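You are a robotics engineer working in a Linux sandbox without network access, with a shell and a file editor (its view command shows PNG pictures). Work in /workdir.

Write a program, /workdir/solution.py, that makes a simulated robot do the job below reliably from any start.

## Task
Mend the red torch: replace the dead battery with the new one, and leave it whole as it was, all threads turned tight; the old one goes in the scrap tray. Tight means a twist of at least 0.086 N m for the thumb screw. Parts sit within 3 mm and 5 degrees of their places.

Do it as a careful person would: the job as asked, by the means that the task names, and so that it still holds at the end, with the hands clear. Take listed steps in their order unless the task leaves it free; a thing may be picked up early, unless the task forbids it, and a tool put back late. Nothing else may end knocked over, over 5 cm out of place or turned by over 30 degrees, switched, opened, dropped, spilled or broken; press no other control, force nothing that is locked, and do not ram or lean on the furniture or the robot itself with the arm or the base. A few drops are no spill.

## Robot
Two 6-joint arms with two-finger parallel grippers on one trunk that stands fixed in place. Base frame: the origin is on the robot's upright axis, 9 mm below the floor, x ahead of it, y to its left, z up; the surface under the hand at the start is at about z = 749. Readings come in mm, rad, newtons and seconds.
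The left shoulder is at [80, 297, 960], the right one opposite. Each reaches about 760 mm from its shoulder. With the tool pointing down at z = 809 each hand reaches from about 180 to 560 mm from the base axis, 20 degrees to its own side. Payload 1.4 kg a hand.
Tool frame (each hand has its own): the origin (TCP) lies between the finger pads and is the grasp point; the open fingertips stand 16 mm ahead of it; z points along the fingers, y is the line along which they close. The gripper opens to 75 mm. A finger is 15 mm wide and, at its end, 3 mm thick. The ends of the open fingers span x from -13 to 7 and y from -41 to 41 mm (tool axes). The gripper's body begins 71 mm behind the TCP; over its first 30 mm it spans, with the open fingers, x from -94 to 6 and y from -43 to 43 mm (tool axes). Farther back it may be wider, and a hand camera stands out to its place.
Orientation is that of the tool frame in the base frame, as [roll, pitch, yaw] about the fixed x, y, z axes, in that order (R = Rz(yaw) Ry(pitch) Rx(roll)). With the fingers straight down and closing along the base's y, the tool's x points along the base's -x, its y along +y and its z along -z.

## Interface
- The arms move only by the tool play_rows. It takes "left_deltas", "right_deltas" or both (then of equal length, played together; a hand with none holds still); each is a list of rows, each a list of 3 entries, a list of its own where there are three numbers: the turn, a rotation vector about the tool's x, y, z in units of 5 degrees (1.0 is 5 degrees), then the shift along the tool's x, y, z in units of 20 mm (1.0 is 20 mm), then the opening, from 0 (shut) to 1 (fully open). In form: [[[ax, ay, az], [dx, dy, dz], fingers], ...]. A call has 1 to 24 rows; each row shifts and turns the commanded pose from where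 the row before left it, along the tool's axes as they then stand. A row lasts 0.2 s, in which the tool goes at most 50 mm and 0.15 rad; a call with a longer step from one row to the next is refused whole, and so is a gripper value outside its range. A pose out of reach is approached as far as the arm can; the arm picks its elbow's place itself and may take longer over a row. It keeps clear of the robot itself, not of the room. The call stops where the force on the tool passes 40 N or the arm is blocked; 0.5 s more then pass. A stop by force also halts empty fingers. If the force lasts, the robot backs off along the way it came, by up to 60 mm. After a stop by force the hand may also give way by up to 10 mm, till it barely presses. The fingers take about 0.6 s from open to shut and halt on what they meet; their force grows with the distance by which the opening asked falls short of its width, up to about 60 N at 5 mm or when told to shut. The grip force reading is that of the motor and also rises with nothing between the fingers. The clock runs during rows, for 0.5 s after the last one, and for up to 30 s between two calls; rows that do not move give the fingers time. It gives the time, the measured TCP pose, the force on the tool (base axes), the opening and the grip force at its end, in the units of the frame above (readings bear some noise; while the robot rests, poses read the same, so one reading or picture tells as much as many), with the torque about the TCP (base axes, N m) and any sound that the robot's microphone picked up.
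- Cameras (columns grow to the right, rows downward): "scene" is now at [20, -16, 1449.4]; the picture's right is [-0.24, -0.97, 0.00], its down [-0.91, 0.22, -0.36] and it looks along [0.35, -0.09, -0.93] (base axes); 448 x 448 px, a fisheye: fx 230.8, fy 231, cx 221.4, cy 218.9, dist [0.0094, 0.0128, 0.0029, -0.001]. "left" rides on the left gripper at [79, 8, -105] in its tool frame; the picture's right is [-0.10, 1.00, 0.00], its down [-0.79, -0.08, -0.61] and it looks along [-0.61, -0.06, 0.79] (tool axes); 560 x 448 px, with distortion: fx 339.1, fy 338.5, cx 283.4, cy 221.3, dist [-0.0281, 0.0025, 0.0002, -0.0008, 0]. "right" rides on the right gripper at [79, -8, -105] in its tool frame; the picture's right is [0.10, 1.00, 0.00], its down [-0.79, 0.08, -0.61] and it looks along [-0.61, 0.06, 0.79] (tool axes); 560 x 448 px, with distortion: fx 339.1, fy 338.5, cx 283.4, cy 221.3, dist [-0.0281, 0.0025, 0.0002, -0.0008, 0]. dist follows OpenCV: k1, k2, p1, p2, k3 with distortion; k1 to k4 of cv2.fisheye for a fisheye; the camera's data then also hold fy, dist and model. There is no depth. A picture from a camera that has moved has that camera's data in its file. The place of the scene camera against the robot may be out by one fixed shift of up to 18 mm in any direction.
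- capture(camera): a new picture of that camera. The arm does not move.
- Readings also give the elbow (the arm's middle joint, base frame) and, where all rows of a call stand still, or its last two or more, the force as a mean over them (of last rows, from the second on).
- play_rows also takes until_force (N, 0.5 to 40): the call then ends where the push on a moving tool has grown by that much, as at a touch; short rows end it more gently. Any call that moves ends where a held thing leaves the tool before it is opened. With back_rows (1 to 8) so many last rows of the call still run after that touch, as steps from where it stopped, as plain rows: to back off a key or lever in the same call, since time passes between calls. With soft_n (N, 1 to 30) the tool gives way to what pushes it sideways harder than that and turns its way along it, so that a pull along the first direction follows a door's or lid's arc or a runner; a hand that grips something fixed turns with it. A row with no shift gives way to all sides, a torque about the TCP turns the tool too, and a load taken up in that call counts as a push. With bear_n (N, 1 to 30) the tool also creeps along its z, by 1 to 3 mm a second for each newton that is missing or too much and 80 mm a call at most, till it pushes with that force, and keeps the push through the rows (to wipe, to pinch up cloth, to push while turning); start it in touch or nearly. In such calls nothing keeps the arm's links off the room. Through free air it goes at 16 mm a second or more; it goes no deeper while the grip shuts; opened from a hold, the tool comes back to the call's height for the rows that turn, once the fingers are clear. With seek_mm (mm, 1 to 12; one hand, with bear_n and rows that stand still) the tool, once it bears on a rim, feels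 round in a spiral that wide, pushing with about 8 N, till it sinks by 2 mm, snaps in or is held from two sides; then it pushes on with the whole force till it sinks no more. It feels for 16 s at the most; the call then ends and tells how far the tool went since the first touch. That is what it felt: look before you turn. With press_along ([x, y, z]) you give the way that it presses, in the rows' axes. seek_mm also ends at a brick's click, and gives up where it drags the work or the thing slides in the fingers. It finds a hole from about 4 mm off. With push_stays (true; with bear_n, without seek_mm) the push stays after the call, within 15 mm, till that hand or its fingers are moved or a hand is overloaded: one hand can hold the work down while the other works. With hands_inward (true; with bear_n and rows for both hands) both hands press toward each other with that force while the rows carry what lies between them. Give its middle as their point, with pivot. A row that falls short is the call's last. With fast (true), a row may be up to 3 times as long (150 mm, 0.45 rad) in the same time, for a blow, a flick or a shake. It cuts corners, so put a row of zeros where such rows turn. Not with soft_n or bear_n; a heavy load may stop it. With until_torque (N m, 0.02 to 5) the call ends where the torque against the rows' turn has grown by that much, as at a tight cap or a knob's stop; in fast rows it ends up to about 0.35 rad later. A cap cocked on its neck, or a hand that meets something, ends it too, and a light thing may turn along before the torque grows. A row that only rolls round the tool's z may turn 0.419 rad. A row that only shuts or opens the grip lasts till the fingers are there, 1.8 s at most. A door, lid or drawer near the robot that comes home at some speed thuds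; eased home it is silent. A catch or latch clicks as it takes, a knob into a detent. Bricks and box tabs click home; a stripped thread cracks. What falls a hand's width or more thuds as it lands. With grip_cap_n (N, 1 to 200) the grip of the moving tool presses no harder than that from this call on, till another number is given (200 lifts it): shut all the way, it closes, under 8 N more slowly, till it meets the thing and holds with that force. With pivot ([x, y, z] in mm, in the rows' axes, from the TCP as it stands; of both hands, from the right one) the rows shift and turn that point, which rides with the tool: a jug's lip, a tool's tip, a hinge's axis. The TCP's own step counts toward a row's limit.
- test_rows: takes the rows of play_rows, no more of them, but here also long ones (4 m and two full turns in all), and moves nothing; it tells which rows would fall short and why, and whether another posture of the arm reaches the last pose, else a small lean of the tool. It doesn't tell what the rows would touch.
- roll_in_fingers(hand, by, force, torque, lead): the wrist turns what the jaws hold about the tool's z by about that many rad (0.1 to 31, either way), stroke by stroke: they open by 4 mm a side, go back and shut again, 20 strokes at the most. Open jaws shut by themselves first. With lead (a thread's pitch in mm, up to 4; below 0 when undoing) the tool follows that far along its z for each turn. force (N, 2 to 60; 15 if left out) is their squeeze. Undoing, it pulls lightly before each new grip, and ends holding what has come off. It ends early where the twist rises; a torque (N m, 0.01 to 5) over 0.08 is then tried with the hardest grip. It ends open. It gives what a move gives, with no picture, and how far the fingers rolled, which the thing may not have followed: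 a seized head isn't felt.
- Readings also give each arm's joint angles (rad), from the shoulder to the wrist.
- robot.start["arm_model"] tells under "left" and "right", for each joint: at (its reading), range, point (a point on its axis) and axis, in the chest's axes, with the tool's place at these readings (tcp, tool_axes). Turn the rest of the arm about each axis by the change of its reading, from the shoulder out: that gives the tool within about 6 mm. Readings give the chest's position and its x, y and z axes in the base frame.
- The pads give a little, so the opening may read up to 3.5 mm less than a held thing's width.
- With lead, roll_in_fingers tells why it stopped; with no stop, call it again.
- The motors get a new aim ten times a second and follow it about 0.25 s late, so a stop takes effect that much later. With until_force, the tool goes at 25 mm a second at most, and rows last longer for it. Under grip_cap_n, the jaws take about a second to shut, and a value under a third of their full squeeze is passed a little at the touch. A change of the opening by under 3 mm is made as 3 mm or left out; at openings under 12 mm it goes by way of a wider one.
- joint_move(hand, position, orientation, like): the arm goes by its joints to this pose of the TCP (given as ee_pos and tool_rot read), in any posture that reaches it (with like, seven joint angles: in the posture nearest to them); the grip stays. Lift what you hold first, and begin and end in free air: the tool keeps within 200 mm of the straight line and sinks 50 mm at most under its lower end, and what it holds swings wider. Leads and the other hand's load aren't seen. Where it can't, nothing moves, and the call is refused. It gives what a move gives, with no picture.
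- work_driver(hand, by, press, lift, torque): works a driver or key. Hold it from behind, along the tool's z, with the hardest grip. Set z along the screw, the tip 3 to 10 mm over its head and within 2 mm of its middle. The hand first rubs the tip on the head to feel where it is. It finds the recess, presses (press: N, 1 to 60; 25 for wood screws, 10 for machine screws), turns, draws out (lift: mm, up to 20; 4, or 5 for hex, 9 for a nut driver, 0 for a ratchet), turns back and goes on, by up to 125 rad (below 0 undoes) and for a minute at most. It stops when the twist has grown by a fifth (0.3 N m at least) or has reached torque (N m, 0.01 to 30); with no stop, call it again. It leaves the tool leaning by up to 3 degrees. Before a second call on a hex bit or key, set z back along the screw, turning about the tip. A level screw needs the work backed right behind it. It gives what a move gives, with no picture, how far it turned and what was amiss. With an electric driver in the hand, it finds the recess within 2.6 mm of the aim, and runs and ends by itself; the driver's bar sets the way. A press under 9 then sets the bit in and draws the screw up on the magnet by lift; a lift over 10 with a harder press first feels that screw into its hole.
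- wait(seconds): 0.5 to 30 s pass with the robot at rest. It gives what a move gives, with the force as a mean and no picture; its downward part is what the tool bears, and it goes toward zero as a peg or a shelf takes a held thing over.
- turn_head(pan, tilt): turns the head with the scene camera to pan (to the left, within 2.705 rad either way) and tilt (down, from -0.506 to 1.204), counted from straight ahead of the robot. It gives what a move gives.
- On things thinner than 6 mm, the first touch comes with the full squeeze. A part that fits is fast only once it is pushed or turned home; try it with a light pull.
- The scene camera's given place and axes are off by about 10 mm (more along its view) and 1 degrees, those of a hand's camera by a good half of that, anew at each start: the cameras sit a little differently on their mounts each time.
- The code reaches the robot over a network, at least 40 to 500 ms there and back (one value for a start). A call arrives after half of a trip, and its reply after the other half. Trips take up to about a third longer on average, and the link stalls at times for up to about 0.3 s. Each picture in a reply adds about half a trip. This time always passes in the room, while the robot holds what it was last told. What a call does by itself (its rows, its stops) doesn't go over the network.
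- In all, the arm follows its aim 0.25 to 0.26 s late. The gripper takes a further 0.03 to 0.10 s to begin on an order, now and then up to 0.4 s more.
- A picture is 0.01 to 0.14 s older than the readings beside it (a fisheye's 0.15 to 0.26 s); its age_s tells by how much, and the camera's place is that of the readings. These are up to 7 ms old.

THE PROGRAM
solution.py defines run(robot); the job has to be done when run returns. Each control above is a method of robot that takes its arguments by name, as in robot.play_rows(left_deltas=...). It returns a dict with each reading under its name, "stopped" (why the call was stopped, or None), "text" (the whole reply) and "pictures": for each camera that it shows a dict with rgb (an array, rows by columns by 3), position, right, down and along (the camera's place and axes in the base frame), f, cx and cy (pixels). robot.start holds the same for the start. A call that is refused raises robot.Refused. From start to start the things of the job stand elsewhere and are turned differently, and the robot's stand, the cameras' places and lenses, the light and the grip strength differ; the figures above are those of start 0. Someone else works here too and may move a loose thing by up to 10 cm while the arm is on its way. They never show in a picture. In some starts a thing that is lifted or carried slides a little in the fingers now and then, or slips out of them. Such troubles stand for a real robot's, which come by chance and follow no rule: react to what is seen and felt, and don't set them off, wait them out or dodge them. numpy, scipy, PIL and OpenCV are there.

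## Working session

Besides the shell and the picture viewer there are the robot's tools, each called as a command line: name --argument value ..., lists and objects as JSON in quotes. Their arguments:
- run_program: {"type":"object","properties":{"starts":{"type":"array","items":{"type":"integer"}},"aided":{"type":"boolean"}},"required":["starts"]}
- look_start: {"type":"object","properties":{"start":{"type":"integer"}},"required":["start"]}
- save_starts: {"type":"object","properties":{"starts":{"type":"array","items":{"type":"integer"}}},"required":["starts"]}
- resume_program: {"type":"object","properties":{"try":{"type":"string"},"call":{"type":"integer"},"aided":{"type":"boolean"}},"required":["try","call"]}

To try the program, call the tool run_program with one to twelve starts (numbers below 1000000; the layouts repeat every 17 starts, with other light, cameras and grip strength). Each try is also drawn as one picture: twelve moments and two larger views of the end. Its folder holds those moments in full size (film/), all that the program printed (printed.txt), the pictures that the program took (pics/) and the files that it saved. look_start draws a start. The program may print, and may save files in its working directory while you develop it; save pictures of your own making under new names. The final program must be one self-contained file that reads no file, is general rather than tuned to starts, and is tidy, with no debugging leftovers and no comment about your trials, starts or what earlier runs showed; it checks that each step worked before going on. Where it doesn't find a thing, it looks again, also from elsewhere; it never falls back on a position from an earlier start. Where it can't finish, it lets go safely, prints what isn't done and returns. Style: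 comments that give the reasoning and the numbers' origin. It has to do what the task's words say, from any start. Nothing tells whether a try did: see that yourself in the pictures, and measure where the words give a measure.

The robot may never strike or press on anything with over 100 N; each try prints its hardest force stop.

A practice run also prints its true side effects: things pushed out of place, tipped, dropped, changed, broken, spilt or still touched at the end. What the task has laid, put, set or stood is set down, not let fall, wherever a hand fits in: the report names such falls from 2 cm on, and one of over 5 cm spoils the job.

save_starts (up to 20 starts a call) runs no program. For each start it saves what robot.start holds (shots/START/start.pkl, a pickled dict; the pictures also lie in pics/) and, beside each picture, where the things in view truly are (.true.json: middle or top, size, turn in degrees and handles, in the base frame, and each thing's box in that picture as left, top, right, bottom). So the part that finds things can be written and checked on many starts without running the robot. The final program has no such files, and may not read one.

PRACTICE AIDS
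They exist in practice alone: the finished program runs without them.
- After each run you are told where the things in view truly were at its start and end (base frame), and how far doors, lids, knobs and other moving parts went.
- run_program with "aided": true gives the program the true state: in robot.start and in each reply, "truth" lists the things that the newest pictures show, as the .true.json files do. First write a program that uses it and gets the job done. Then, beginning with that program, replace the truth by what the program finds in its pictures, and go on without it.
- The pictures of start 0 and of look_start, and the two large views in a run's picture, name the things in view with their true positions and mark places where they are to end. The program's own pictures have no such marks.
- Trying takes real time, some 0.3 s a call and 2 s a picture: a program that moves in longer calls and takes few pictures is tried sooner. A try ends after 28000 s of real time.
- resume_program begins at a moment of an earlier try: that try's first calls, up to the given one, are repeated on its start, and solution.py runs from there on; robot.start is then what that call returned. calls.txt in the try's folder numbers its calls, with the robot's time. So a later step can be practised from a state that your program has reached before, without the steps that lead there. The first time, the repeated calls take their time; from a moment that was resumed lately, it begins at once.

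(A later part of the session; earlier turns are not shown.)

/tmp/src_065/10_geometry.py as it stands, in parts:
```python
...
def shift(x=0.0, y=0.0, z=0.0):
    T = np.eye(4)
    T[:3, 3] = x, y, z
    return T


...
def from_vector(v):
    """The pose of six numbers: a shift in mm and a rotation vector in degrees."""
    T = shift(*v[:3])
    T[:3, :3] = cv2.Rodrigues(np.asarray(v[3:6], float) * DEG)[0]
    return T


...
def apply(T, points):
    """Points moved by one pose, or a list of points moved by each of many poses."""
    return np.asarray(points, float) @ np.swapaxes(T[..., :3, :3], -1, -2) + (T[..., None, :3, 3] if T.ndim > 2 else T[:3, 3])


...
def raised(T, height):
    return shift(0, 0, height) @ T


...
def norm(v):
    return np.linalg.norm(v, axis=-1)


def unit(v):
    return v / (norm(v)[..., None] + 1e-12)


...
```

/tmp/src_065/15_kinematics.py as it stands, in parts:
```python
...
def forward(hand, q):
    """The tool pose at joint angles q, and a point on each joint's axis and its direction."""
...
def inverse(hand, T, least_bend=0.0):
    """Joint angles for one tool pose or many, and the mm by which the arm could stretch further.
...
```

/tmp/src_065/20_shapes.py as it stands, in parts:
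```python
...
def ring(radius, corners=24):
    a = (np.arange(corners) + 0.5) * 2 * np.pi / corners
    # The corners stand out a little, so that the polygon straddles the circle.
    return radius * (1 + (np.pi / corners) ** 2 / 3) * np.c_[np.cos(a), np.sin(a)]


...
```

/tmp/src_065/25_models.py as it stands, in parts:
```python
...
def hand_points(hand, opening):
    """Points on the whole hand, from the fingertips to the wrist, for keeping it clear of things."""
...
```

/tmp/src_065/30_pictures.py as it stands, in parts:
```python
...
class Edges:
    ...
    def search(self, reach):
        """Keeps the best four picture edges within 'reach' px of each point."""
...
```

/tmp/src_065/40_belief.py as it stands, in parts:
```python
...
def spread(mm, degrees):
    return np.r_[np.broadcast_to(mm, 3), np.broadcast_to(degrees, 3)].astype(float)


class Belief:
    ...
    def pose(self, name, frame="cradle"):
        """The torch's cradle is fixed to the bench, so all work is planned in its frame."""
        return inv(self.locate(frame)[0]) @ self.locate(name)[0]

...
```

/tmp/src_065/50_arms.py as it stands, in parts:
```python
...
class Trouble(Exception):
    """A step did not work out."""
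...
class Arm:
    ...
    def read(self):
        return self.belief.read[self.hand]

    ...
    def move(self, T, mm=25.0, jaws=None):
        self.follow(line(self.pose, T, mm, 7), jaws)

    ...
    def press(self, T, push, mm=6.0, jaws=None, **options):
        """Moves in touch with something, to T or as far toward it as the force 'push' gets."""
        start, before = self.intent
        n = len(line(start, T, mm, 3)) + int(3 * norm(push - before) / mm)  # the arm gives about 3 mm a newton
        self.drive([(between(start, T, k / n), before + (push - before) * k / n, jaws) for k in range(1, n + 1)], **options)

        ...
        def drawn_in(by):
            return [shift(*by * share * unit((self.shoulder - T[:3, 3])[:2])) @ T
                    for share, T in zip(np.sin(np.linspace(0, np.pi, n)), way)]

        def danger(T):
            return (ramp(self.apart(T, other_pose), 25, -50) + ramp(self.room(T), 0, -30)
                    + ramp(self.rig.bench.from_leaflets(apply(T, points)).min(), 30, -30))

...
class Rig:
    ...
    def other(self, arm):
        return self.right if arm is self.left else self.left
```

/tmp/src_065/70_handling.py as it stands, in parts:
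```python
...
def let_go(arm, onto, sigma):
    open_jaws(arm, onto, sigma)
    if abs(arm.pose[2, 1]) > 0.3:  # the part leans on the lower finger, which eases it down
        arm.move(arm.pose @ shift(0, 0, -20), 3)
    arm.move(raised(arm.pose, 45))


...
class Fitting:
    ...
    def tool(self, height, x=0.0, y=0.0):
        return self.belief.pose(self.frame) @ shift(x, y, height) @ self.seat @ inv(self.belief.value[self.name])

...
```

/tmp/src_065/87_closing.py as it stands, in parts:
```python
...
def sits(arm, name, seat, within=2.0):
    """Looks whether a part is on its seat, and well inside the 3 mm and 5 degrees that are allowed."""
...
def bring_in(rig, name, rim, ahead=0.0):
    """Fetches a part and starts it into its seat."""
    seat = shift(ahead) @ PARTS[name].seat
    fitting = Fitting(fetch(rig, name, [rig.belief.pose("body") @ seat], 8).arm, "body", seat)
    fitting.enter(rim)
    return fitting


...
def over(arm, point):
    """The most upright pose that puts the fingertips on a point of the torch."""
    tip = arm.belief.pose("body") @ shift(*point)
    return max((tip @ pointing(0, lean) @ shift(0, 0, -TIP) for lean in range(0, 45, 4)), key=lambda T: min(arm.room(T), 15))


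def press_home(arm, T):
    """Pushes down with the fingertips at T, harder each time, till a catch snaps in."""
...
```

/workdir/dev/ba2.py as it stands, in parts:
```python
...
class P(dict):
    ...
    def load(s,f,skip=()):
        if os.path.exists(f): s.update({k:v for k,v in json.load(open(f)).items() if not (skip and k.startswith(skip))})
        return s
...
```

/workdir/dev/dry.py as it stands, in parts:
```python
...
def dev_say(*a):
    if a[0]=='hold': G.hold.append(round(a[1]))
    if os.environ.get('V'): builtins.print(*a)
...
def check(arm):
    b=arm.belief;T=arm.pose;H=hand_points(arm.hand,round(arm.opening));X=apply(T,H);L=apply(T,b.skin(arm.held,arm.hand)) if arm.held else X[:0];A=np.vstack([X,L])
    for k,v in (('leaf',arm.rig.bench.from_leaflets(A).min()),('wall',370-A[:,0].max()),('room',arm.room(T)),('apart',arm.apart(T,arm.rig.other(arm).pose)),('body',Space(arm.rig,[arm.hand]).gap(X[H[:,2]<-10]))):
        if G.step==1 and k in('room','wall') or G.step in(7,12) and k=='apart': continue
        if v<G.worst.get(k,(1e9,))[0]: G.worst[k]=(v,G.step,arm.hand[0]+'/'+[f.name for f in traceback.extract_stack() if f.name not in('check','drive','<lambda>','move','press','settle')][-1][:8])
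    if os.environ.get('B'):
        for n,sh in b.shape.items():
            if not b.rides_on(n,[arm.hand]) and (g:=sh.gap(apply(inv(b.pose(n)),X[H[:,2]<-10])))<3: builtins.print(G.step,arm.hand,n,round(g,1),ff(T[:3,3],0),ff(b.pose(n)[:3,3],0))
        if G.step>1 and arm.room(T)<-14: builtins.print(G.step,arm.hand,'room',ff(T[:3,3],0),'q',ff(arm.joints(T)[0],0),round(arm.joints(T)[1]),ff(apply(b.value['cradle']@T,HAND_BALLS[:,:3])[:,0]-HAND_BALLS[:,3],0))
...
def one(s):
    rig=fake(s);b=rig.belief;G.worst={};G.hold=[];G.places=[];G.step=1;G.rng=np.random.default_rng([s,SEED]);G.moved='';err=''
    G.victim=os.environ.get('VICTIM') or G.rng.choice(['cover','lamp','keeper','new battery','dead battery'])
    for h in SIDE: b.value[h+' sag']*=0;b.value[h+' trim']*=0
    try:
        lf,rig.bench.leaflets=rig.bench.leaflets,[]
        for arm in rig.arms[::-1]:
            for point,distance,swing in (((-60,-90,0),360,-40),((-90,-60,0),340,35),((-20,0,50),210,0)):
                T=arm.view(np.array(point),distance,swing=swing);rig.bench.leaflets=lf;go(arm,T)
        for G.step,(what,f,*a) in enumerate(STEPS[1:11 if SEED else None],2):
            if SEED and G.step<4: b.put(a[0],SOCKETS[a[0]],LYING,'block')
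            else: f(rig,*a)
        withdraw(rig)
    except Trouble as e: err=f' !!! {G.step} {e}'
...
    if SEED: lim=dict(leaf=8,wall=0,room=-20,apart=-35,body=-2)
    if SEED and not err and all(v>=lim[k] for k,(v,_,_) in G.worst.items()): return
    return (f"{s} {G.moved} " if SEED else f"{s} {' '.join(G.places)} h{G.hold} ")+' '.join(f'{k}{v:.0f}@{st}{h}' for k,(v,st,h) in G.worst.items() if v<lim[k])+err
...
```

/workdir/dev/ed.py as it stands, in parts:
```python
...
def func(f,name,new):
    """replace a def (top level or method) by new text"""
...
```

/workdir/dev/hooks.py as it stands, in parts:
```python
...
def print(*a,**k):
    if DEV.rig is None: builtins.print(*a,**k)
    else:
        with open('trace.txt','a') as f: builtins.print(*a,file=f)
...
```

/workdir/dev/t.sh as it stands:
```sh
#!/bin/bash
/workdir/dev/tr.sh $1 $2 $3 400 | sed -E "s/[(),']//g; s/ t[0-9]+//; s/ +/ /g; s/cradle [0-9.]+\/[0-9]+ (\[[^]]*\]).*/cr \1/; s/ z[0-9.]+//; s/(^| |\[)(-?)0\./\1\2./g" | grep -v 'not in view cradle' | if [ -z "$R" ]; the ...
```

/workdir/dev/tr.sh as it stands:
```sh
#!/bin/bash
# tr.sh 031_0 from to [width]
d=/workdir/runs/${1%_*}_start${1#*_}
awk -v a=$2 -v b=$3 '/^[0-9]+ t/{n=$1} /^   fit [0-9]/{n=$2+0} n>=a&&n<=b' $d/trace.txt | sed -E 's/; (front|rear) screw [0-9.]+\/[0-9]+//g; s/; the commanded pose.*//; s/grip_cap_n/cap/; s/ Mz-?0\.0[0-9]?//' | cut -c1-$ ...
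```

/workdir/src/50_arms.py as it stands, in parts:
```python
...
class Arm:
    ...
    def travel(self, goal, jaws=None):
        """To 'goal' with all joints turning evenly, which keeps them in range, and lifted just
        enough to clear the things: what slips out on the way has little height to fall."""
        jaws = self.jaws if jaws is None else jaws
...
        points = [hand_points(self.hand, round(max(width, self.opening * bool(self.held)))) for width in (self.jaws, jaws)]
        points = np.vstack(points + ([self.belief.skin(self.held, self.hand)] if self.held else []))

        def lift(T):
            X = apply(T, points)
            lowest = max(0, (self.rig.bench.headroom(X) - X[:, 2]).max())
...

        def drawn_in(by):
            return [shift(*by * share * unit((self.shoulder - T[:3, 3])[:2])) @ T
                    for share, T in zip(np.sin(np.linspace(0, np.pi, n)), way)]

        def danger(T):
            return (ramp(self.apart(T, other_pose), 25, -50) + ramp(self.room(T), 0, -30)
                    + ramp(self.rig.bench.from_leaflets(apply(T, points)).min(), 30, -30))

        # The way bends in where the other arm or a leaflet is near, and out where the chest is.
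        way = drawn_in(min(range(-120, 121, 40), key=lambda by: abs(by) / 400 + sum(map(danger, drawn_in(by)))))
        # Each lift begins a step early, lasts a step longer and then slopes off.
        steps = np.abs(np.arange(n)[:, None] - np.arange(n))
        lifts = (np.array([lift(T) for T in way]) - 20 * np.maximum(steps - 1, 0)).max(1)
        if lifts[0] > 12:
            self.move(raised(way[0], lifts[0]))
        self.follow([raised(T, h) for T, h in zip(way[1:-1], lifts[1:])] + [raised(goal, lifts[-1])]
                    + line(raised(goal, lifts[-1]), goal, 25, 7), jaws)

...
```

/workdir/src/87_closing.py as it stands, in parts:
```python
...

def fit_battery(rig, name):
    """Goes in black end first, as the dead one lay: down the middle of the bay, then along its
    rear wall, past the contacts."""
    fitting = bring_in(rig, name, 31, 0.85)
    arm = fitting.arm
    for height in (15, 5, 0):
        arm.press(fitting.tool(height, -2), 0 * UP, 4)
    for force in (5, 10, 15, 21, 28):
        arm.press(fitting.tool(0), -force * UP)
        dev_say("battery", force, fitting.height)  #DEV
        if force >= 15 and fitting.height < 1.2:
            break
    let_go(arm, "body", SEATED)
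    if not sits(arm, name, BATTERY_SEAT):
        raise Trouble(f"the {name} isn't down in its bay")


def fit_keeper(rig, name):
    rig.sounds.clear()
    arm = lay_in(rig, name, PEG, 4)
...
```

```bash
cd /workdir && cat > /tmp/mt.py <<'E'
exec(open('/workdir/dev/lib.py').read())
import re
K={'wr':WRIST,'mid':(-44,0,-125),'body':(-44,0,-85),'fing':(-30,0,-45),'cam':(85,0,-120)};P0=np.array(list(K.values()),float);good=[];bad=[]
for d in sorted(glob.glob('/workdir/runs/0[56]*_*')):
    try: L=pickle.load(open(d+'/log.pkl','rb'))
    except Exception: continue
    prev=None
    for n,k,o in L:
        if n=='play_rows' and prev is not None and 'left_ee_pos' in prev:
            P={};a='right' if 'right_deltas' in k else 'left'
            for h in SIDE: T=shift(*prev[h+'_ee_pos']);T[:3,:3]=Rotation.from_euler('xyz',prev[h+'_tool_rot']).as_matrix();P[h]=T
            m=re.search(r'\(row (\d+): the arm would meet the other arm; short by ([\d.]+)',o['text'])
            for i,r in enumerate(k[a+'_deltas'],1):
                P[a]=P[a]@from_vector(np.r_[np.array(r[1])*20,np.array(r[0])*5]);D=norm(apply(P['right'],P0)[:,None]-apply(P['left'],P0))
                if m and i==int(m[1]): bad.append((d[14:],o['n'],m[2],D))
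                elif not m or i<int(m[1]): good.append(D)
        prev=(prev or {})|o
G=np.min(good,0);print(G.round());N=list(K)
for d,n,s,D in bad: print(d,n,s,[f'R{N[i]}-L{N[j]} {D[i,j]:.0f}' for i,j in zip(*np.nonzero(D<G+2))])
E
python3 /tmp/mt.py
```

```text
[[143. 127. 109. 112. 111.]
 [119. 127. 109. 111.  79.]
 [107. 107. 103. 105.  46.]
 [ 84.  73.  63.  66.  10.]
 [ 79.  77.  78.  71. 125.]]
054_start10 204 14.0 []
054_start3 230 21.0 []
054_start6 325 22.0 []
058_start11 41 12.0 []
059_start10 279 11.0 ['Rwr-Lmid 126', 'Rwr-Lbody 102', 'Rwr-Lfing 103', 'Rmid-Lbody 111', 'Rmid-Lfing 102']
059_start10 297 15.0 ['Rwr-Lmid 125', 'Rwr-Lbody 101', 'Rwr-Lfing 103', 'Rmid-Lbody 110', 'Rmid-Lfing 101']
059_start10 313 19.0 ['Rwr-Lmid 125', 'Rwr-Lbody 102', 'Rwr-Lfing 103', 'Rmid-Lbody 109', 'Rmid-Lfing 100']
059_start10 329 26.0 ['Rwr-Lmid 124', 'Rwr-Lbody 100', 'Rwr-Lfing 102', 'Rmid-Lbody 108', 'Rmid-Lfing 99']
068_start106 223 35.0 []
068_start220 313 16.0 []
068_start220 327 17.0 []
068_start220 344 18.0 []
068_start220 357 15.0 []
```

```bash
cd /workdir && for d in runs/06[348]_* runs/05[89]_*; do grep -B1 -A0 '> battery' $d/trace.txt | grep '> battery' | awk '{printf "%s:%.1f ", $3, $4} END{if(NR)print ""}'; done | paste -sd'|' ; dev/t.sh 068_118 384 440 110 | grep -v ' cr '
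```

```text
5:0.4 10:-1.5 15:-3.0 |5:-0.5 10:-0.9 15:-1.6 |5:-0.3 10:-1.2 15:-2.5 |5:3.1 10:-1.7 15:-2.6 |5:3.8 10:2.0 15:-0.3 |5:-0.5 10:-1.1 15:-1.8 |5:-0.4 10:-1.5 15:-1.8 |5:-0.3 10:-0.4 15:-0.7 |5:-0.4 10:-1.3 15:-2.4 |5:-0.7 10:-2.1 15:-3.6 |5:-0.4 10:-0.9 15:-0.9 |5:-1.4 10:-2.8 15:-4.0 |5:-0.8 10:-1.6 15:-2.4 |5:-0.1 10:-0.9 15:-1.5 |5:3.0 10:1.0 15:-0.4 |5:8.1 10:7.2 15:5.7 21:-6.2 |5:2.8 10:-0.9 15:-1.3 |5:-0.4 10:-1.2 15:-1.7 |5:0.4 10:-0.1 15:-0.7 |5:0.6 10:-0.4 15:-1.8 |5:-0.2 10:-0.8 15:-1.9 
384 L1 tip[3.1 .7 61.8] push[-.1 .0 -.6] o55.7 g28 
385 L1 tip[2.8 1.2 61.5] push[.0 .0 -.5] o55.7 g27 
 fit 386l .80 cover .80/340 [-.1 .0 .1 .0 .5 -.0]
387 L1 tip[2.2 .8 57.5] push[.0 .1 .2] o55.7 g27 
 > hover -.3 -.1 15.4 -.1 .1 .1
388 L3 tip[2.1 -.3 50.2] push[-.3 .0 .2] o55.7 g28 
 > down 8.12
389 L2 tip[1.0 .1 47.3] push[-.2 -.0 -.2] o55.7 g28 
 > down 5.22
390 L3 tip[.7 .1 46.3] push[.1 .2 -2.3] o55.7 g28 
 > down 4.22
391 L24 tip[-.4 -.2 46.0] push[.1 .1 -.9] o55.7 g28 
392 L2 tip[-.4 -.2 45.5] push[.3 .2 -2.1] o55.7 g27 
 > rubbed 3.36
393 L3 tip[-.6 .1 45.2] push[.4 .2 -4.3] o55.7 g27 
394 L1 tip[-1.0 1.0 46.7] push[.0 -.1 -.4] o55.7 g28 
395 L2 tip[-.7 .9 46.2] push[.0 -.1 -.2] o69.6 g0 
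396 L2 tip[-1.7 1.0 87.4] push[-.0 -.0 1.5] o69.6 g0 
 fit 397l .97 cover .97/358 [-3.9 .1 4.2 -2.6 -.1 .1]
 > off seat cover True -3.5 -.1 3.9 -2.3 -.1 .4
Trying to put the cover back: the cover isnt on its seat.
 > at lay_in
== SNAP 397 trouble 734 s
398 L2 tip[-1.4 1.0 86.7] push[-.1 -.1 .9] o74.8 g0 
399 L3 tip[-1.7 1.2 133.4] push[-.1 -.2 1.4] o74.8 g0 
 > slid 2.73
 > plan cover left 0 0 0 0 0 29 3 1 -0
400 L2 tip[.6 -1.1 116.2] push[-.3 .3 .3] o65.8 g0 
402 L2 tip[-2.4 .1 89.3] push[-.0 .1 .0] o65.8 g0 
404 L4 tip[-2.9 1.2 47.9] push[-.0 .0 .6] o65.8 g0 
405 L1 tip[-1.8 1.7 47.4] push[-.1 -.1 .8] o65.8 g0 
406 L1 tip[-.8 1.8 50.2] push[.1 .0 -.5] o65.8 g0 
407 L2 cap=30 tip[-.5 1.1 50.6] push[.0 .1 -.5] o55.7 g27 
408 L3 tip[3.6 1.4 103.0] push[-.3 .0 -1.0] o31.6 g0 {stopped: stopped in row 3 left hand: the held thing left
Trying to put the cover back: the left arm stopped in row 3 left hand: the held thing left the tool
 > at play < drive < follow < move < travel < go < enter < bring_in < lay_in
== SNAP 408 trouble 748 s
409 L2 tip[2.9 1.8 103.2] push[-.0 -.4 -.1] o40.0 g0 
410 L3 tip[-.1 5.7 150.5] push[.0 -.3 1.2] o40.0 g0 
411 L6 tip[-30.5 -1.7 134.9] push[.2 -.1 .7] o74.8 g0 
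 fit 412l .34 NO body .51/126 [2.2 -.4 1.8 6.3 -1.4 -.5]
 spot cover .70 [11 22 38 -0 l92]
 spot cover .88 [4 1 39 -0 l0]
 fit 412l .95 cover .95/280 [.0 .0 -.0 -.0 -.0 .0]
 true case cover 3.8 16.2 60.0 yaw 0 tilt 0 40 79
 true torch body 3.0 15.6 37.0 yaw 0 tilt 0 1 73
 > plan cover left 0 0 0 0 0 31 -20 -150 0
413 L4 tip[2.8 1.8 112.8] push[.0 .0 -.1] o74.8 g0 
 fit 414l .97 cover .97/312 [-.6 .2 .4 .0 .0 .0]
415 L2 tip[2.4 2.9 84.9] push[-.1 -.3 .0] o74.8 g0 
 fit 416l .97 cover .97/352 [-.0 -.0 -.1 -.1 -.0 .1]
417 L1 tip[2.3 2.0 85.2] push[.2 -.1 -.2] o74.8 g0 
418 L4 tip[2.1 .6 45.3] push[.1 -.1 -.2] o74.8 g0 
419 L2 cap=30 tip[1.4 -.4 42.7] push[-.0 .1 .9] o55.7 g27 
420 L3 tip[.7 -.1 102.8] push[-.2 .1 -.0] o55.7 g28 
421 L7 tip[-21.6 -152.7 21.8] push[-.1 .3 .7] o55.7 g28 
 fit 422l .80 cover .80/334 [-.0 .1 .4 .1 1.1 -.4]
423 L1 tip[-21.9 -151.2 10.9] push[-.2 .0 .1] o55.7 g28 
424 L2 tip[-22.7 -150.9 3.7] push[.2 .2 -2.4] o55.7 g28 
425 L1 tip[-22.6 -151.1 4.2] push[-.0 .1 -.2] o55.7 g28 
426 L2 tip[-24.7 -151.7 2.1] push[-.1 .1 1.0] o69.6 g0 
427 L2 tip[-24.7 -151.0 46.0] push[.1 -.0 .4] o69.6 g0 
 fit 428l .99 cover .99/353 [-.7 -.1 -.2 -.1 -.4 .1]
 true case cover -21.2 -135.3 20.0 yaw 0 tilt 0 0 39
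 > slid 3.01
 > plan cover left 0 0 0 0 0 44 3 1 -1
429 L2 tip[-21.6 -151.4 72.4] push[-.2 .2 1.0] o74.8 g0 
 fit 430l .98 cover .98/327 [.3 .0 -.2 .0 -.0 -.1]
431 L2 tip[-22.7 -151.6 45.4] push[-.0 .0 .5] o74.8 g0 
 fit 432l .99 cover .99/361 [-.1 -.2 -.0 .0 -.1 -.1]
433 L4 tip[-23.0 -151.4 7.2] push[.1 .0 -.5] o74.8 g0 
434 L1 tip[-21.4 -151.3 6.7] push[-.1 -.0 -.2] o74.8 g0 
435 L2 cap=30 tip[-21.1 -151.1 6.4] push[-.1 -.1 -.0] o55.7 g27 
436 L2 tip[-18.4 -151.3 41.4] push[-.0 -.1 -1.1] o55.7 g26 
437 L8 tip[1.3 2.3 79.9] push[-.1 -.1 .5] o55.7 g26 
 fit 438l .84 cover .84/339 [-.0 -.0 .4 -.1 1.3 -.2]
439 L2 tip[3.7 2.3 63.3] push[.2 .2 -.3] o55.7 g26 
 fit 440l .80 cover .80/308 [.1 .0 -.1 .0 -.1 .0]
```

```bash
cd /workdir && grep -h -B3 '> battery' runs/06*/trace.txt | grep -c heard; cat > /tmp/mt.py <<'E'
exec(open('/workdir/dev/lib.py').read())
import re
from scipy.spatial.distance import cdist
good=[];bad=[];N=['fing','body','wrist','cam','link']
def groups(h,T,o):
    H=hand_points(h,round(o));z=H[:,2];cam=np.arange(len(H))>=len(H)-11
    J=forward(h,inverse(h,T)[0])[1]
    return [apply(T,H[m]) for m in (z>-70,(z<-70)&(z>-100)&~cam,(z<-100)&~cam,cam)]+[np.vstack([np.linspace(J[2],J[3],12),np.linspace(J[3],J[4],5)])]
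for d in sorted(glob.glob('/workdir/runs/0[56]*_*')):
    try: L=pickle.load(open(d+'/log.pkl','rb'))
    except Exception: continue
    prev=None
    for n,k,o in L:
        if n=='play_rows' and prev is not None and 'left_ee_pos' in prev:
            P={};a='right' if 'right_deltas' in k else 'left';O={h:prev[h+'_opening'] for h in SIDE}
            for h in SIDE: T=shift(*prev[h+'_ee_pos']);T[:3,:3]=Rotation.from_euler('xyz',prev[h+'_tool_rot']).as_matrix();P[h]=T
            m=re.search(r'\(row (\d+): the arm would meet the other arm; short by ([\d.]+)',o['text'])
            for i,r in enumerate(k[a+'_deltas'],1):
                P[a]=P[a]@from_vector(np.r_[np.array(r[1])*20,np.array(r[0])*5])
                if norm((P['left']-P['right'])[:3,3])>350: continue
                if i>3: O[a]=o[a+'_opening']
                A,B=groups('right',P['right'],O['right']),groups('left',P['left'],O['left']);D=np.array([[cdist(x,y).min() for y in B] for x in A])
                if m and i==int(m[1]): bad.append((d[14:],o['n'],m[2],D))
                elif not m or i<int(m[1]): good.append(D)
        prev=(prev or {})|o
G=np.min(good,0);print(G.round())
for d,n,s,D in bad: print(d,n,s,[f'R{N[i]}-L{N[j]} {D[i,j]:.0f}' for i,j in zip(*np.nonzero((D<G+12)|(D<45)))])
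E
python3 /tmp/mt.py
```

```text
0
[[  1.   2.   5.   1.  33.]
 [  3.   9.  12.   4.  40.]
 [ 17.  19.  62.  60.  90.]
 [  4.  12.  29.  66.  58.]
 [ 48.  50.  94. 108. 113.]]
054_start10 204 14.0 []
054_start3 230 21.0 ['Rfing-Lfing 42', 'Rfing-Lbody 36']
054_start6 325 22.0 []
058_start11 41 12.0 []
059_start10 279 11.0 ['Rbody-Lfing 31', 'Rwrist-Lfing 13', 'Rwrist-Lbody 15', 'Rwrist-Lwrist 70', 'Rlink-Lfing 38', 'Rlink-Lbody 41', 'Rlink-Lwrist 90', 'Rlink-Llink 124']
059_start10 297 15.0 ['Rbody-Lfing 29', 'Rwrist-Lfing 13', 'Rwrist-Lbody 16', 'Rwrist-Lwrist 70', 'Rlink-Lfing 37', 'Rlink-Lbody 41', 'Rlink-Lwrist 91', 'Rlink-Llink 124']
059_start10 313 19.0 ['Rbody-Lfing 26', 'Rwrist-Lfing 15', 'Rwrist-Lbody 18', 'Rwrist-Lwrist 71', 'Rlink-Lfing 37', 'Rlink-Lbody 40', 'Rlink-Lwrist 92', 'Rlink-Llink 124']
059_start10 329 26.0 ['Rbody-Lfing 28', 'Rwrist-Lfing 12', 'Rwrist-Lbody 16', 'Rwrist-Lwrist 68', 'Rlink-Lfing 36', 'Rlink-Lbody 39', 'Rlink-Lwrist 89', 'Rlink-Llink 121']
068_start106 223 35.0 ['Rfing-Lfing 40', 'Rfing-Lbody 36', 'Rfing-Lcam 43', 'Rwrist-Llink 94', 'Rlink-Llink 103']
068_start220 313 16.0 ['Rfing-Lfing 29', 'Rfing-Lbody 33']
068_start220 327 17.0 ['Rfing-Lfing 29', 'Rfing-Lbody 33']
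068_start220 344 18.0 ['Rfing-Lfing 31', 'Rfing-Lbody 34']
068_start220 357 15.0 ['Rfing-Lfing 30', 'Rfing-Lbody 35']
```

```bash
cd /workdir && cat > /tmp/e.py <<'E'
from dev.ed import *
sub('50','''        def drawn_in(by):
            return [shift(*by * share * unit((self.shoulder - T[:3, 3])[:2])) @ T
                    for share, T in zip(np.sin(np.linspace(0, np.pi, n)), way)]
''','''        def bent(by):
            return [shift(*share * by) @ T for share, T in zip(np.sin(np.linspace(0, np.pi, n)) ** 0.7, way)]
''')
sub('50','''        # The way bends in where the other arm or a leaflet is near, and out where the chest is.
        way = drawn_in(min(range(-120, 121, 40), key=lambda by: abs(by) / 400 + sum(map(danger, drawn_in(by)))))
''','''        if any(map(danger, way[1:-1])):
            bends = np.vstack([ring(0, 1), ring(40, 8), ring(80, 8), ring(120, 8)])
            way = bent(min(bends, key=lambda by: norm(by) / 400 + sum(danger(T) ** 2 for T in bent(by))))
''')
sub('50','''        """To 'goal' with all joints turning evenly, which keeps them in range, and lifted just
        enough to clear the things: what slips out on the way has little height to fall."""''','''        """To 'goal' with all joints turning evenly, which keeps them in range. The way bends round
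        the other arm, the chest and the leaflets, and is lifted just enough to clear the things:
        what slips out has little height to fall."""''')
func('87','fit_battery','''
def fit_battery(rig, name):
    """Goes in black end first, as the dead one lay: down the middle of the bay, then along its
    rear wall, past the contacts. It is let go before a fingertip can wedge beside it in the bay,
    and pushed home from above."""
    fitting = bring_in(rig, name, 31, 0.85)
    arm = fitting.arm
    over_rim = apply(inv(rig.belief.pose("body")) @ fitting.tool(0), hand_points(arm.hand, 44))[:, 2].min()
    for height in (15, 7, 0):
        arm.press(fitting.tool(max(height, 3 - over_rim), -2), 0 * UP, 4)
    dev_say("battery", over_rim, fitting.height)  #DEV
    let_go(arm, "body", spread(1, 2))
    arm, T = rig.left, over(rig.left, (-22, 0, 11.4))
    go(arm, raised(T, 30), 16)
    press_home(arm, T)
    arm.move(raised(T, 40), jaws=60)
    if not sits(arm, name, BATTERY_SEAT):
        raise Trouble(f"the {name} isn't down in its bay")
''')
sub('/workdir/dev/dry.py','''        if G.step==1 and k in('room','wall') or G.step in(7,12) and k=='apart': continue
''','''        if G.step==1 and k in('room','wall'): continue
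        if k=='apart':
            if v>0 or 'travel' not in [f.name for f in traceback.extract_stack()]: continue
            o=arm.rig.other(arm);v=norm(X[:,None]-apply(o.pose,hand_points(o.hand,round(o.opening)))).min()
''')
sub('/workdir/dev/dry.py','lim=dict(leaf=15,wall=10,room=-8,apart=-35,body=3)','lim=dict(leaf=10,wall=5,room=-12,apart=45,body=2)')
sub('/workdir/dev/dry.py','room=-20,apart=-35','room=-20,apart=30')
E
PYTHONPATH=. python3 /tmp/e.py; OMP_NUM_THREADS=1 python3 dev/dry.py 0 | sed -E 's/ c[LR].* h\[/ h[/'
```

```text
0 h[15, 15] room-32@7r/travel apart5@7r/travel
170 h[15, 15] room-25@7r/travel
1 h[15, 15] room-31@7r/held_dow
2 h[15, 15] 
3 h[15, 15] apart19@7r/travel
4 h[15, 15] 
5 h[4, 15] body1@7r/held_dow room-21@7r/travel apart40@7r/travel
6 h[15, 15] 
176 h[15, 15] apart11@7r/travel
7 h[15, 15] apart37@7l/travel
8 h[1]  !!! 7 there is no room to hold the torch down
9 h[5, 15] leaf9@11l/travel body2@7r/held_dow room-29@7r/travel apart42@7r/travel
179 h[15, 15] leaf10@14l/grip
213 h[15, 15] 
10 h[15, 15] 
180 h[9, 15] apart8@7r/travel
11 h[15, 15] 
12 h[15, 15] 
13 h[15, 15] 
14 h[15, 15] apart25@7r/travel
184 h[6, 15] body2@7r/held_dow wall2@7r/travel room-20@7r/travel apart42@7r/travel
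15 h[15, 15] 
16 h[15, 15] leaf7@8l/reach_fo apart17@7r/travel
220 h[15, 15] 
```

```bash
cd /workdir && ls && wc -l src/*.py && ls dev
```

```text
dev
old
pics
runs
shots
solution.py
src
start0
   101 src/10_geometry.py
    67 src/15_kinematics.py
   107 src/20_shapes.py
   152 src/25_models.py
   297 src/30_pictures.py
   193 src/40_belief.py
   265 src/50_arms.py
   242 src/55_seeing.py
   142 src/60_planning.py
   191 src/70_handling.py
   164 src/80_screws.py
   128 src/85_opening.py
   127 src/87_closing.py
    93 src/88_recovery.py
    67 src/90_job.py
  2336 total
G.pkl
ba.py
ba2.py
build.py
cal.py
cal2.py
cal3.py
clip.py
cmdchk.py
creep.py
det.py
dry.py
ed.py
f0.py
fit_block.py
fit_grip.py
fit_holes.py
fit_in.py
fit_torch.py
fit_tray.py
gather.py
grid.py
grip.json
hand.py
hand2.py
hooks.py
in.json
ins.py
kin0.py
kin1.py
kin2.py
lag.py
lib.py
lib0.py
lib1.py
list.py
m.png
m2.png
m_left0.png
m_left1.png
m_right0.png
m_right1.png
m_scene0.png
m_scene1.png
models.py
mont.py
ortho.py
ov0.py
park.py
pics.py
q.py
reach.py
replay.py
scr.py
sm.sh
stiff.py
t.py
t.sh
torch.json
tr.sh
tw.py
txt.py
votes.pkl
x.py
x0.py
x_all.py
x_cal.py
x_open.py
```

```bash
cd /workdir && cat src/50_arms.py
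```

```text
# ---------------------------------------------------------------------------------------------
# Moving the arms
# ---------------------------------------------------------------------------------------------

class Trouble(Exception):
    """A step did not work out."""


class Space:
    """The things that a hand has to keep clear of: all but those named and what rides on them."""

    def __init__(self, rig, without):
        self.things = [(shape, inv(rig.belief.pose(name)))
                       for name, shape in rig.belief.shape.items() if not rig.belief.rides_on(name, without)]
        self.things += [(LEAFLET, inv(T)) for T in rig.bench.leaflets]

    def gap(self, points):
        return min((shape.gap(apply(T, points)) for shape, T in self.things), default=40)


class Arm:
    """One arm. It is told true poses in the cradle's frame and commands what leads there. Its
    joints are springs, so a push is set by how far the command lies beyond the tool."""

    def __init__(self, rig, hand):
        self.rig, self.hand, self.belief = rig, hand, rig.belief
        self.command = self.read  # rows count from the last commanded pose
        self.jaws = FULL_OPENING
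        self.lag = np.zeros(6)  # degrees by which the joints lately came to rest off their command
        self.lead = np.zeros(6)  # degrees by which they were last sent further against friction
        self.intent = self.pose, 0 * UP  # the pose and the push last asked for
        self.held, self.held_width = None, 0.0

    @property
    def read(self):
        return self.belief.read[self.hand]

    @property
    def pose(self):
        return self.belief.pose(self.hand)

    @property
    def base(self):
        return inv(self.belief.value["cradle"])

    @property
    def shoulder(self):
        return apply(self.base, shoulder(self.hand))

    @property
    def opening(self):
        return self.belief.opening[self.hand]

    @property
    def point(self):
        """What has to be in the right place, in the tool frame: the held part's foot or the fingertips."""
        return self.belief.value[self.held][:3, 3] if self.held else TIP * UP

    def joints(self, T):
        return inverse(self.hand, inv(self.base) @ T @ inv(self.belief.value[self.hand]), LEAST_BEND)

    def room(self, T):
        """Degrees or mm left to the nearest limit, for one pose or many."""
        q, stretch = self.joints(T)
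        q = np.stack([q, q - self.belief.value[self.hand + " offsets"]])  # true and as read
        balls = apply(T, HAND_BALLS[:, :3])
        x, _, z = np.moveaxis(apply(inv(self.base), balls), -1, 0)
        gaps = np.min([x - CHEST_X - HAND_BALLS[:, 4] * ramp(z, BEAM_TOP + 50, BEAM_TOP), WALL_X - balls[..., 0],
                       self.rig.bench.from_leaflets(balls)], axis=0) - HAND_BALLS[:, 3]
        return np.min([np.minimum(q - JOINT_LOW, JOINT_HIGH - q).min((0, -1)), stretch, gaps.min(-1)], axis=0)

    def balls(self, T):
        """Middles and radii of balls that cover the arm, its hand and its load."""
        joints = apply(self.base, forward(self.hand, self.joints(T)[0])[1])
        links = np.linspace(joints[1:4], joints[2:5], 6).reshape(-1, 3)
        load = apply(T, self.belief.skin(self.held, self.hand)) if self.held else links[:0]
        return (np.vstack([apply(T, HAND_BALLS[:, :3]), links, load]),
                np.r_[HAND_BALLS[:, 3], np.full(len(links), 50), np.full(len(load), 30)])

    def apart(self, T, other_pose):
        """The gap to the other arm."""
        (A, a), (B, b) = self.balls(T), self.rig.other(self).balls(other_pose)
        return (norm(A[:, None] - B) - a[:, None] - b).min()

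    def give(self, q):
        """The degrees that each joint gives way for each newton that the fingertips exert."""
        return torques(self.hand, q, TIP * UP) @ self.base[:3, :3].T / STIFFNESS[:, None]

    def aim(self, T, push):
        """The joint angles to command so that the tool exerts the force 'push' at T."""
        # Where the arm is too short the tool leans: each degree brings the wrist about 4 mm nearer.
        point = apply(T, self.point)
        pivot = shift(*point) @ turn("z", bearing(point - self.shoulder))
        T = pivot @ turn("y", np.clip(self.joints(T)[1] / 4, -8, 0)) @ inv(pivot) @ T
        q = true = self.joints(T)[0]
        for _ in range(5):
            error = self.belief.misreading(self.hand, q)[0]
            q = np.clip(true - error, JOINT_LOW, JOINT_HIGH)
        if norm(q + error - true) > 0.01:
            # The other joints make up for one at its limit, at the cost of the tool's direction.
            J = jacobian(self.hand, true, self.point) * spread(1, 0.5)[:, None]
            q = lsq_linear(J, J @ (true - error), (JOINT_LOW, JOINT_HIGH), "bvls").x
            if apply(self.base @ forward(self.hand, q + error)[0], self.point)[2] < min(point[2], 150) - 12:
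                raise Trouble(f"the {self.hand} arm can't get there")
        return q - self.lag + self.give(q) @ (push + self.belief.load[self.hand] * UP)

    def strain(self):
        """How far the joints lie behind their command beyond lag, friction and load, and their give."""
        q = inverse(self.hand, self.read)[0]
        give = self.give(q)
        behind = inverse(self.hand, self.command)[0] - q + self.lag - self.lead - give[:, 2] * self.belief.load[self.hand]
        # A nearly straight elbow can bend by degrees without moving the tool, which is no strain.
        idle = unit(np.array([0, 1, -2, 1, 0, 0]))
        return behind - ramp(q[2] - FOREARM_BEND, 35, 20) * (behind @ idle) * idle, give

    @property
    def push(self):
        """The force that the tool exerts. The springs tell it far better than the motors do."""
        strain, give = self.strain()
        return np.linalg.lstsq(give, strain, rcond=None)[0]

    @property
    def twist(self):
        """The torque in N m that the tool exerts about the upright, clockwise from above. It winds
        up the springs of shoulder and wrist in series."""
        wound = jacobian(self.hand, inverse(self.hand, self.read)[0]) @ self.strain()[0]
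        return -wound[5] / (1 / STIFFNESS[0] + 1 / STIFFNESS[-1])

    def play(self, steps, **options):
        """Plays rows through a list of (command, opening)."""
        limits = (140, 25) if options.get("fast") else (48, 8.5)  # just under a row's
        starts = [self.command] + [T for T, _ in steps]
        steps = [(P, jaws) for start, (T, jaws) in zip(starts, steps) for P in line(start, T, *limits)]
        for first in range(0, len(steps), 24):
            rows, last = [], self.command
            for T, jaws in steps[first:first + 24]:
                v = to_vector(inv(last) @ T).round(5)
                rows.append([(v[3:] / 5).tolist(), (v[:3] / 20).tolist(), float(jaws) / FULL_OPENING])
                last = T
            self.command = last  #DEV
            reply = self.rig.call("play_rows", **{self.hand + "_deltas": rows}, **options)
            self.command, self.jaws = last, jaws
            if reply["stopped"] or "out of reach" in reply["text"]:
                # The robot then counts from where the tool has got to.
                self.command, self.intent = self.read, (self.pose, 0 * UP)
                raise Trouble(f"the {self.hand} arm {reply['stopped'] or 'is out of reach'}")

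    def drive(self, points, **options):
        """Goes through a list of (pose, push, opening). Each joint is sent further by what
        friction holds it back."""
        steps, last, self.lead = [], inverse(self.hand, self.read)[0], np.zeros(6)
        for T, push, jaws in points:
            q = self.aim(T, push)
            self.lead, last = np.clip(self.lead + 2 * (q - last), -FRICTION, FRICTION), q
            steps.append((forward(self.hand, np.clip(q + self.lead, JOINT_LOW, JOINT_HIGH))[0],
                          self.jaws if jaws is None else jaws))
        self.intent = points[-1][:2]
        self.play(steps, **options)

    def follow(self, poses, jaws=None):
        """Moves through free air, and learns the joints' lag from where they come to rest."""
        self.drive([(T, 0 * UP, jaws) for T in poses])
        self.lag = np.clip(self.lag - 0.35 * self.strain()[0], -2.5, 2.5)

    def move(self, T, mm=25.0, jaws=None):
        self.follow(line(self.pose, T, mm, 7), jaws)

    def settle(self, T, within=0.8, tries=4):
        for _ in range(tries):
            miss = apply(self.pose - T, self.point)
            if norm(miss * [1, 1, 0.5]) < within:
                break
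            self.move(T, 12)

    def press(self, T, push, mm=6.0, jaws=None, **options):
        """Moves in touch with something, to T or as far toward it as the force 'push' gets."""
        start, before = self.intent
        n = len(line(start, T, mm, 3)) + int(3 * norm(push - before) / mm)  # the arm gives about 3 mm a newton
        self.drive([(between(start, T, k / n), before + (push - before) * k / n, jaws) for k in range(1, n + 1)], **options)

    def grip(self, jaws, force=None):
        self.play([(self.command, jaws)] * 2, **({} if force is None else {"grip_cap_n": force}))

    def travel(self, goal, jaws=None):
        """To 'goal' with all joints turning evenly, which keeps them in range. The way bends round
        the other arm, the chest and the leaflets, and is lifted just enough to clear the things:
        what slips out has little height to fall."""
        jaws = self.jaws if jaws is None else jaws
        space, base, other_pose = Space(self.rig, [self.hand]), self.base, self.rig.other(self).pose
        points = [hand_points(self.hand, round(max(width, self.opening * bool(self.held)))) for width in (self.jaws, jaws)]
        points = np.vstack(points + ([self.belief.skin(self.held, self.hand)] if self.held else []))

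        def lift(T):
            X = apply(T, points)
            lowest = max(0, (self.rig.bench.headroom(X) - X[:, 2]).max())
            return next((h for h in lowest + np.arange(0, 150, 5) if space.gap(X + h * UP) > 15), 150)

        a, b = (inverse(self.hand, inv(base) @ T, LEAST_BEND)[0] for T in (self.pose, goal))
        n = int(max(np.abs(b - a).max() / 7, np.abs(b - a)[:3].max() / 4)) + 2
        way = [base @ forward(self.hand, q)[0] for q in np.linspace(a, b, n)]

        def bent(by):
            return [shift(*share * by) @ T for share, T in zip(np.sin(np.linspace(0, np.pi, n)) ** 0.7, way)]

        def danger(T):
            return (ramp(self.apart(T, other_pose), 25, -50) + ramp(self.room(T), 0, -30)
                    + ramp(self.rig.bench.from_leaflets(apply(T, points)).min(), 30, -30))

        if any(map(danger, way[1:-1])):
            bends = np.vstack([ring(0, 1), ring(40, 8), ring(80, 8), ring(120, 8)])
            way = bent(min(bends, key=lambda by: norm(by) / 400 + sum(danger(T) ** 2 for T in bent(by))))
        # Each lift begins a step early, lasts a step longer and then slopes off.
        steps = np.abs(np.arange(n)[:, None] - np.arange(n))
        lifts = (np.array([lift(T) for T in way]) - 20 * np.maximum(steps - 1, 0)).max(1)
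        if lifts[0] > 12:
            self.move(raised(way[0], lifts[0]))
        self.follow([raised(T, h) for T, h in zip(way[1:-1], lifts[1:])] + [raised(goal, lifts[-1])]
                    + line(raised(goal, lifts[-1]), goal, 25, 7), jaws)

    def view(self, point, distance, pitch=0.0, swing=0.0):
        """A pose from which the camera sees a point just short of the fingertips."""
        yaw = bearing(point - self.shoulder) + swing
        poses = []
        for lean in np.arange(pitch, 56, 5):
            T = turn("z", -swing) @ pointing(yaw, lean) @ turn("z", -swing)
            T = shift(*(point - apply(T @ camera_mount(self.hand), distance * unit(np.array([0, -0.25, 1]))))) @ T
            poses.append(raised(T, max(0, 130 - T[2, 3])))
        return poses[np.minimum(self.room(np.array(poses)), 8).argmax()]

    def look(self):
        return Picture(self.rig.call("capture", camera=self.hand)["pictures"][self.hand], self.hand)


class Rig:
    """The robot with its belief and with all that it has heard."""

    def __init__(self, robot):
        self.robot, self.readings, self.belief, self.sounds = robot, {}, Belief(), []
        self.note(robot.start)
        self.arms = self.left, self.right = Arm(self, "left"), Arm(self, "right")
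        self.bench, self.lost = Bench(), set()

    def note(self, reply):
        self.readings.update(reply)
        if reply.get("heard"):
            self.sounds.append(str(reply["heard"]))
        for hand in SIDE:
            T = shift(*self.readings[hand + "_ee_pos"])
            T[:3, :3] = Rotation.from_euler("xyz", self.readings[hand + "_tool_rot"]).as_matrix()
            self.belief.take_reading(hand, T, self.readings[hand + "_opening"])

    def call(self, control, **arguments):
        try:
            reply = getattr(self.robot, control)(**arguments)
        except self.robot.Refused as refusal:
            raise Trouble(f"{control} was refused: {refusal}") from refusal
        self.note(reply)
        dev_call(self, control, arguments, reply)  #DEV
        return reply

    def heard(self, sound):
        return any(sound in sounds for sounds in self.sounds)

    def other(self, arm):
        return self.right if arm is self.left else self.left
```

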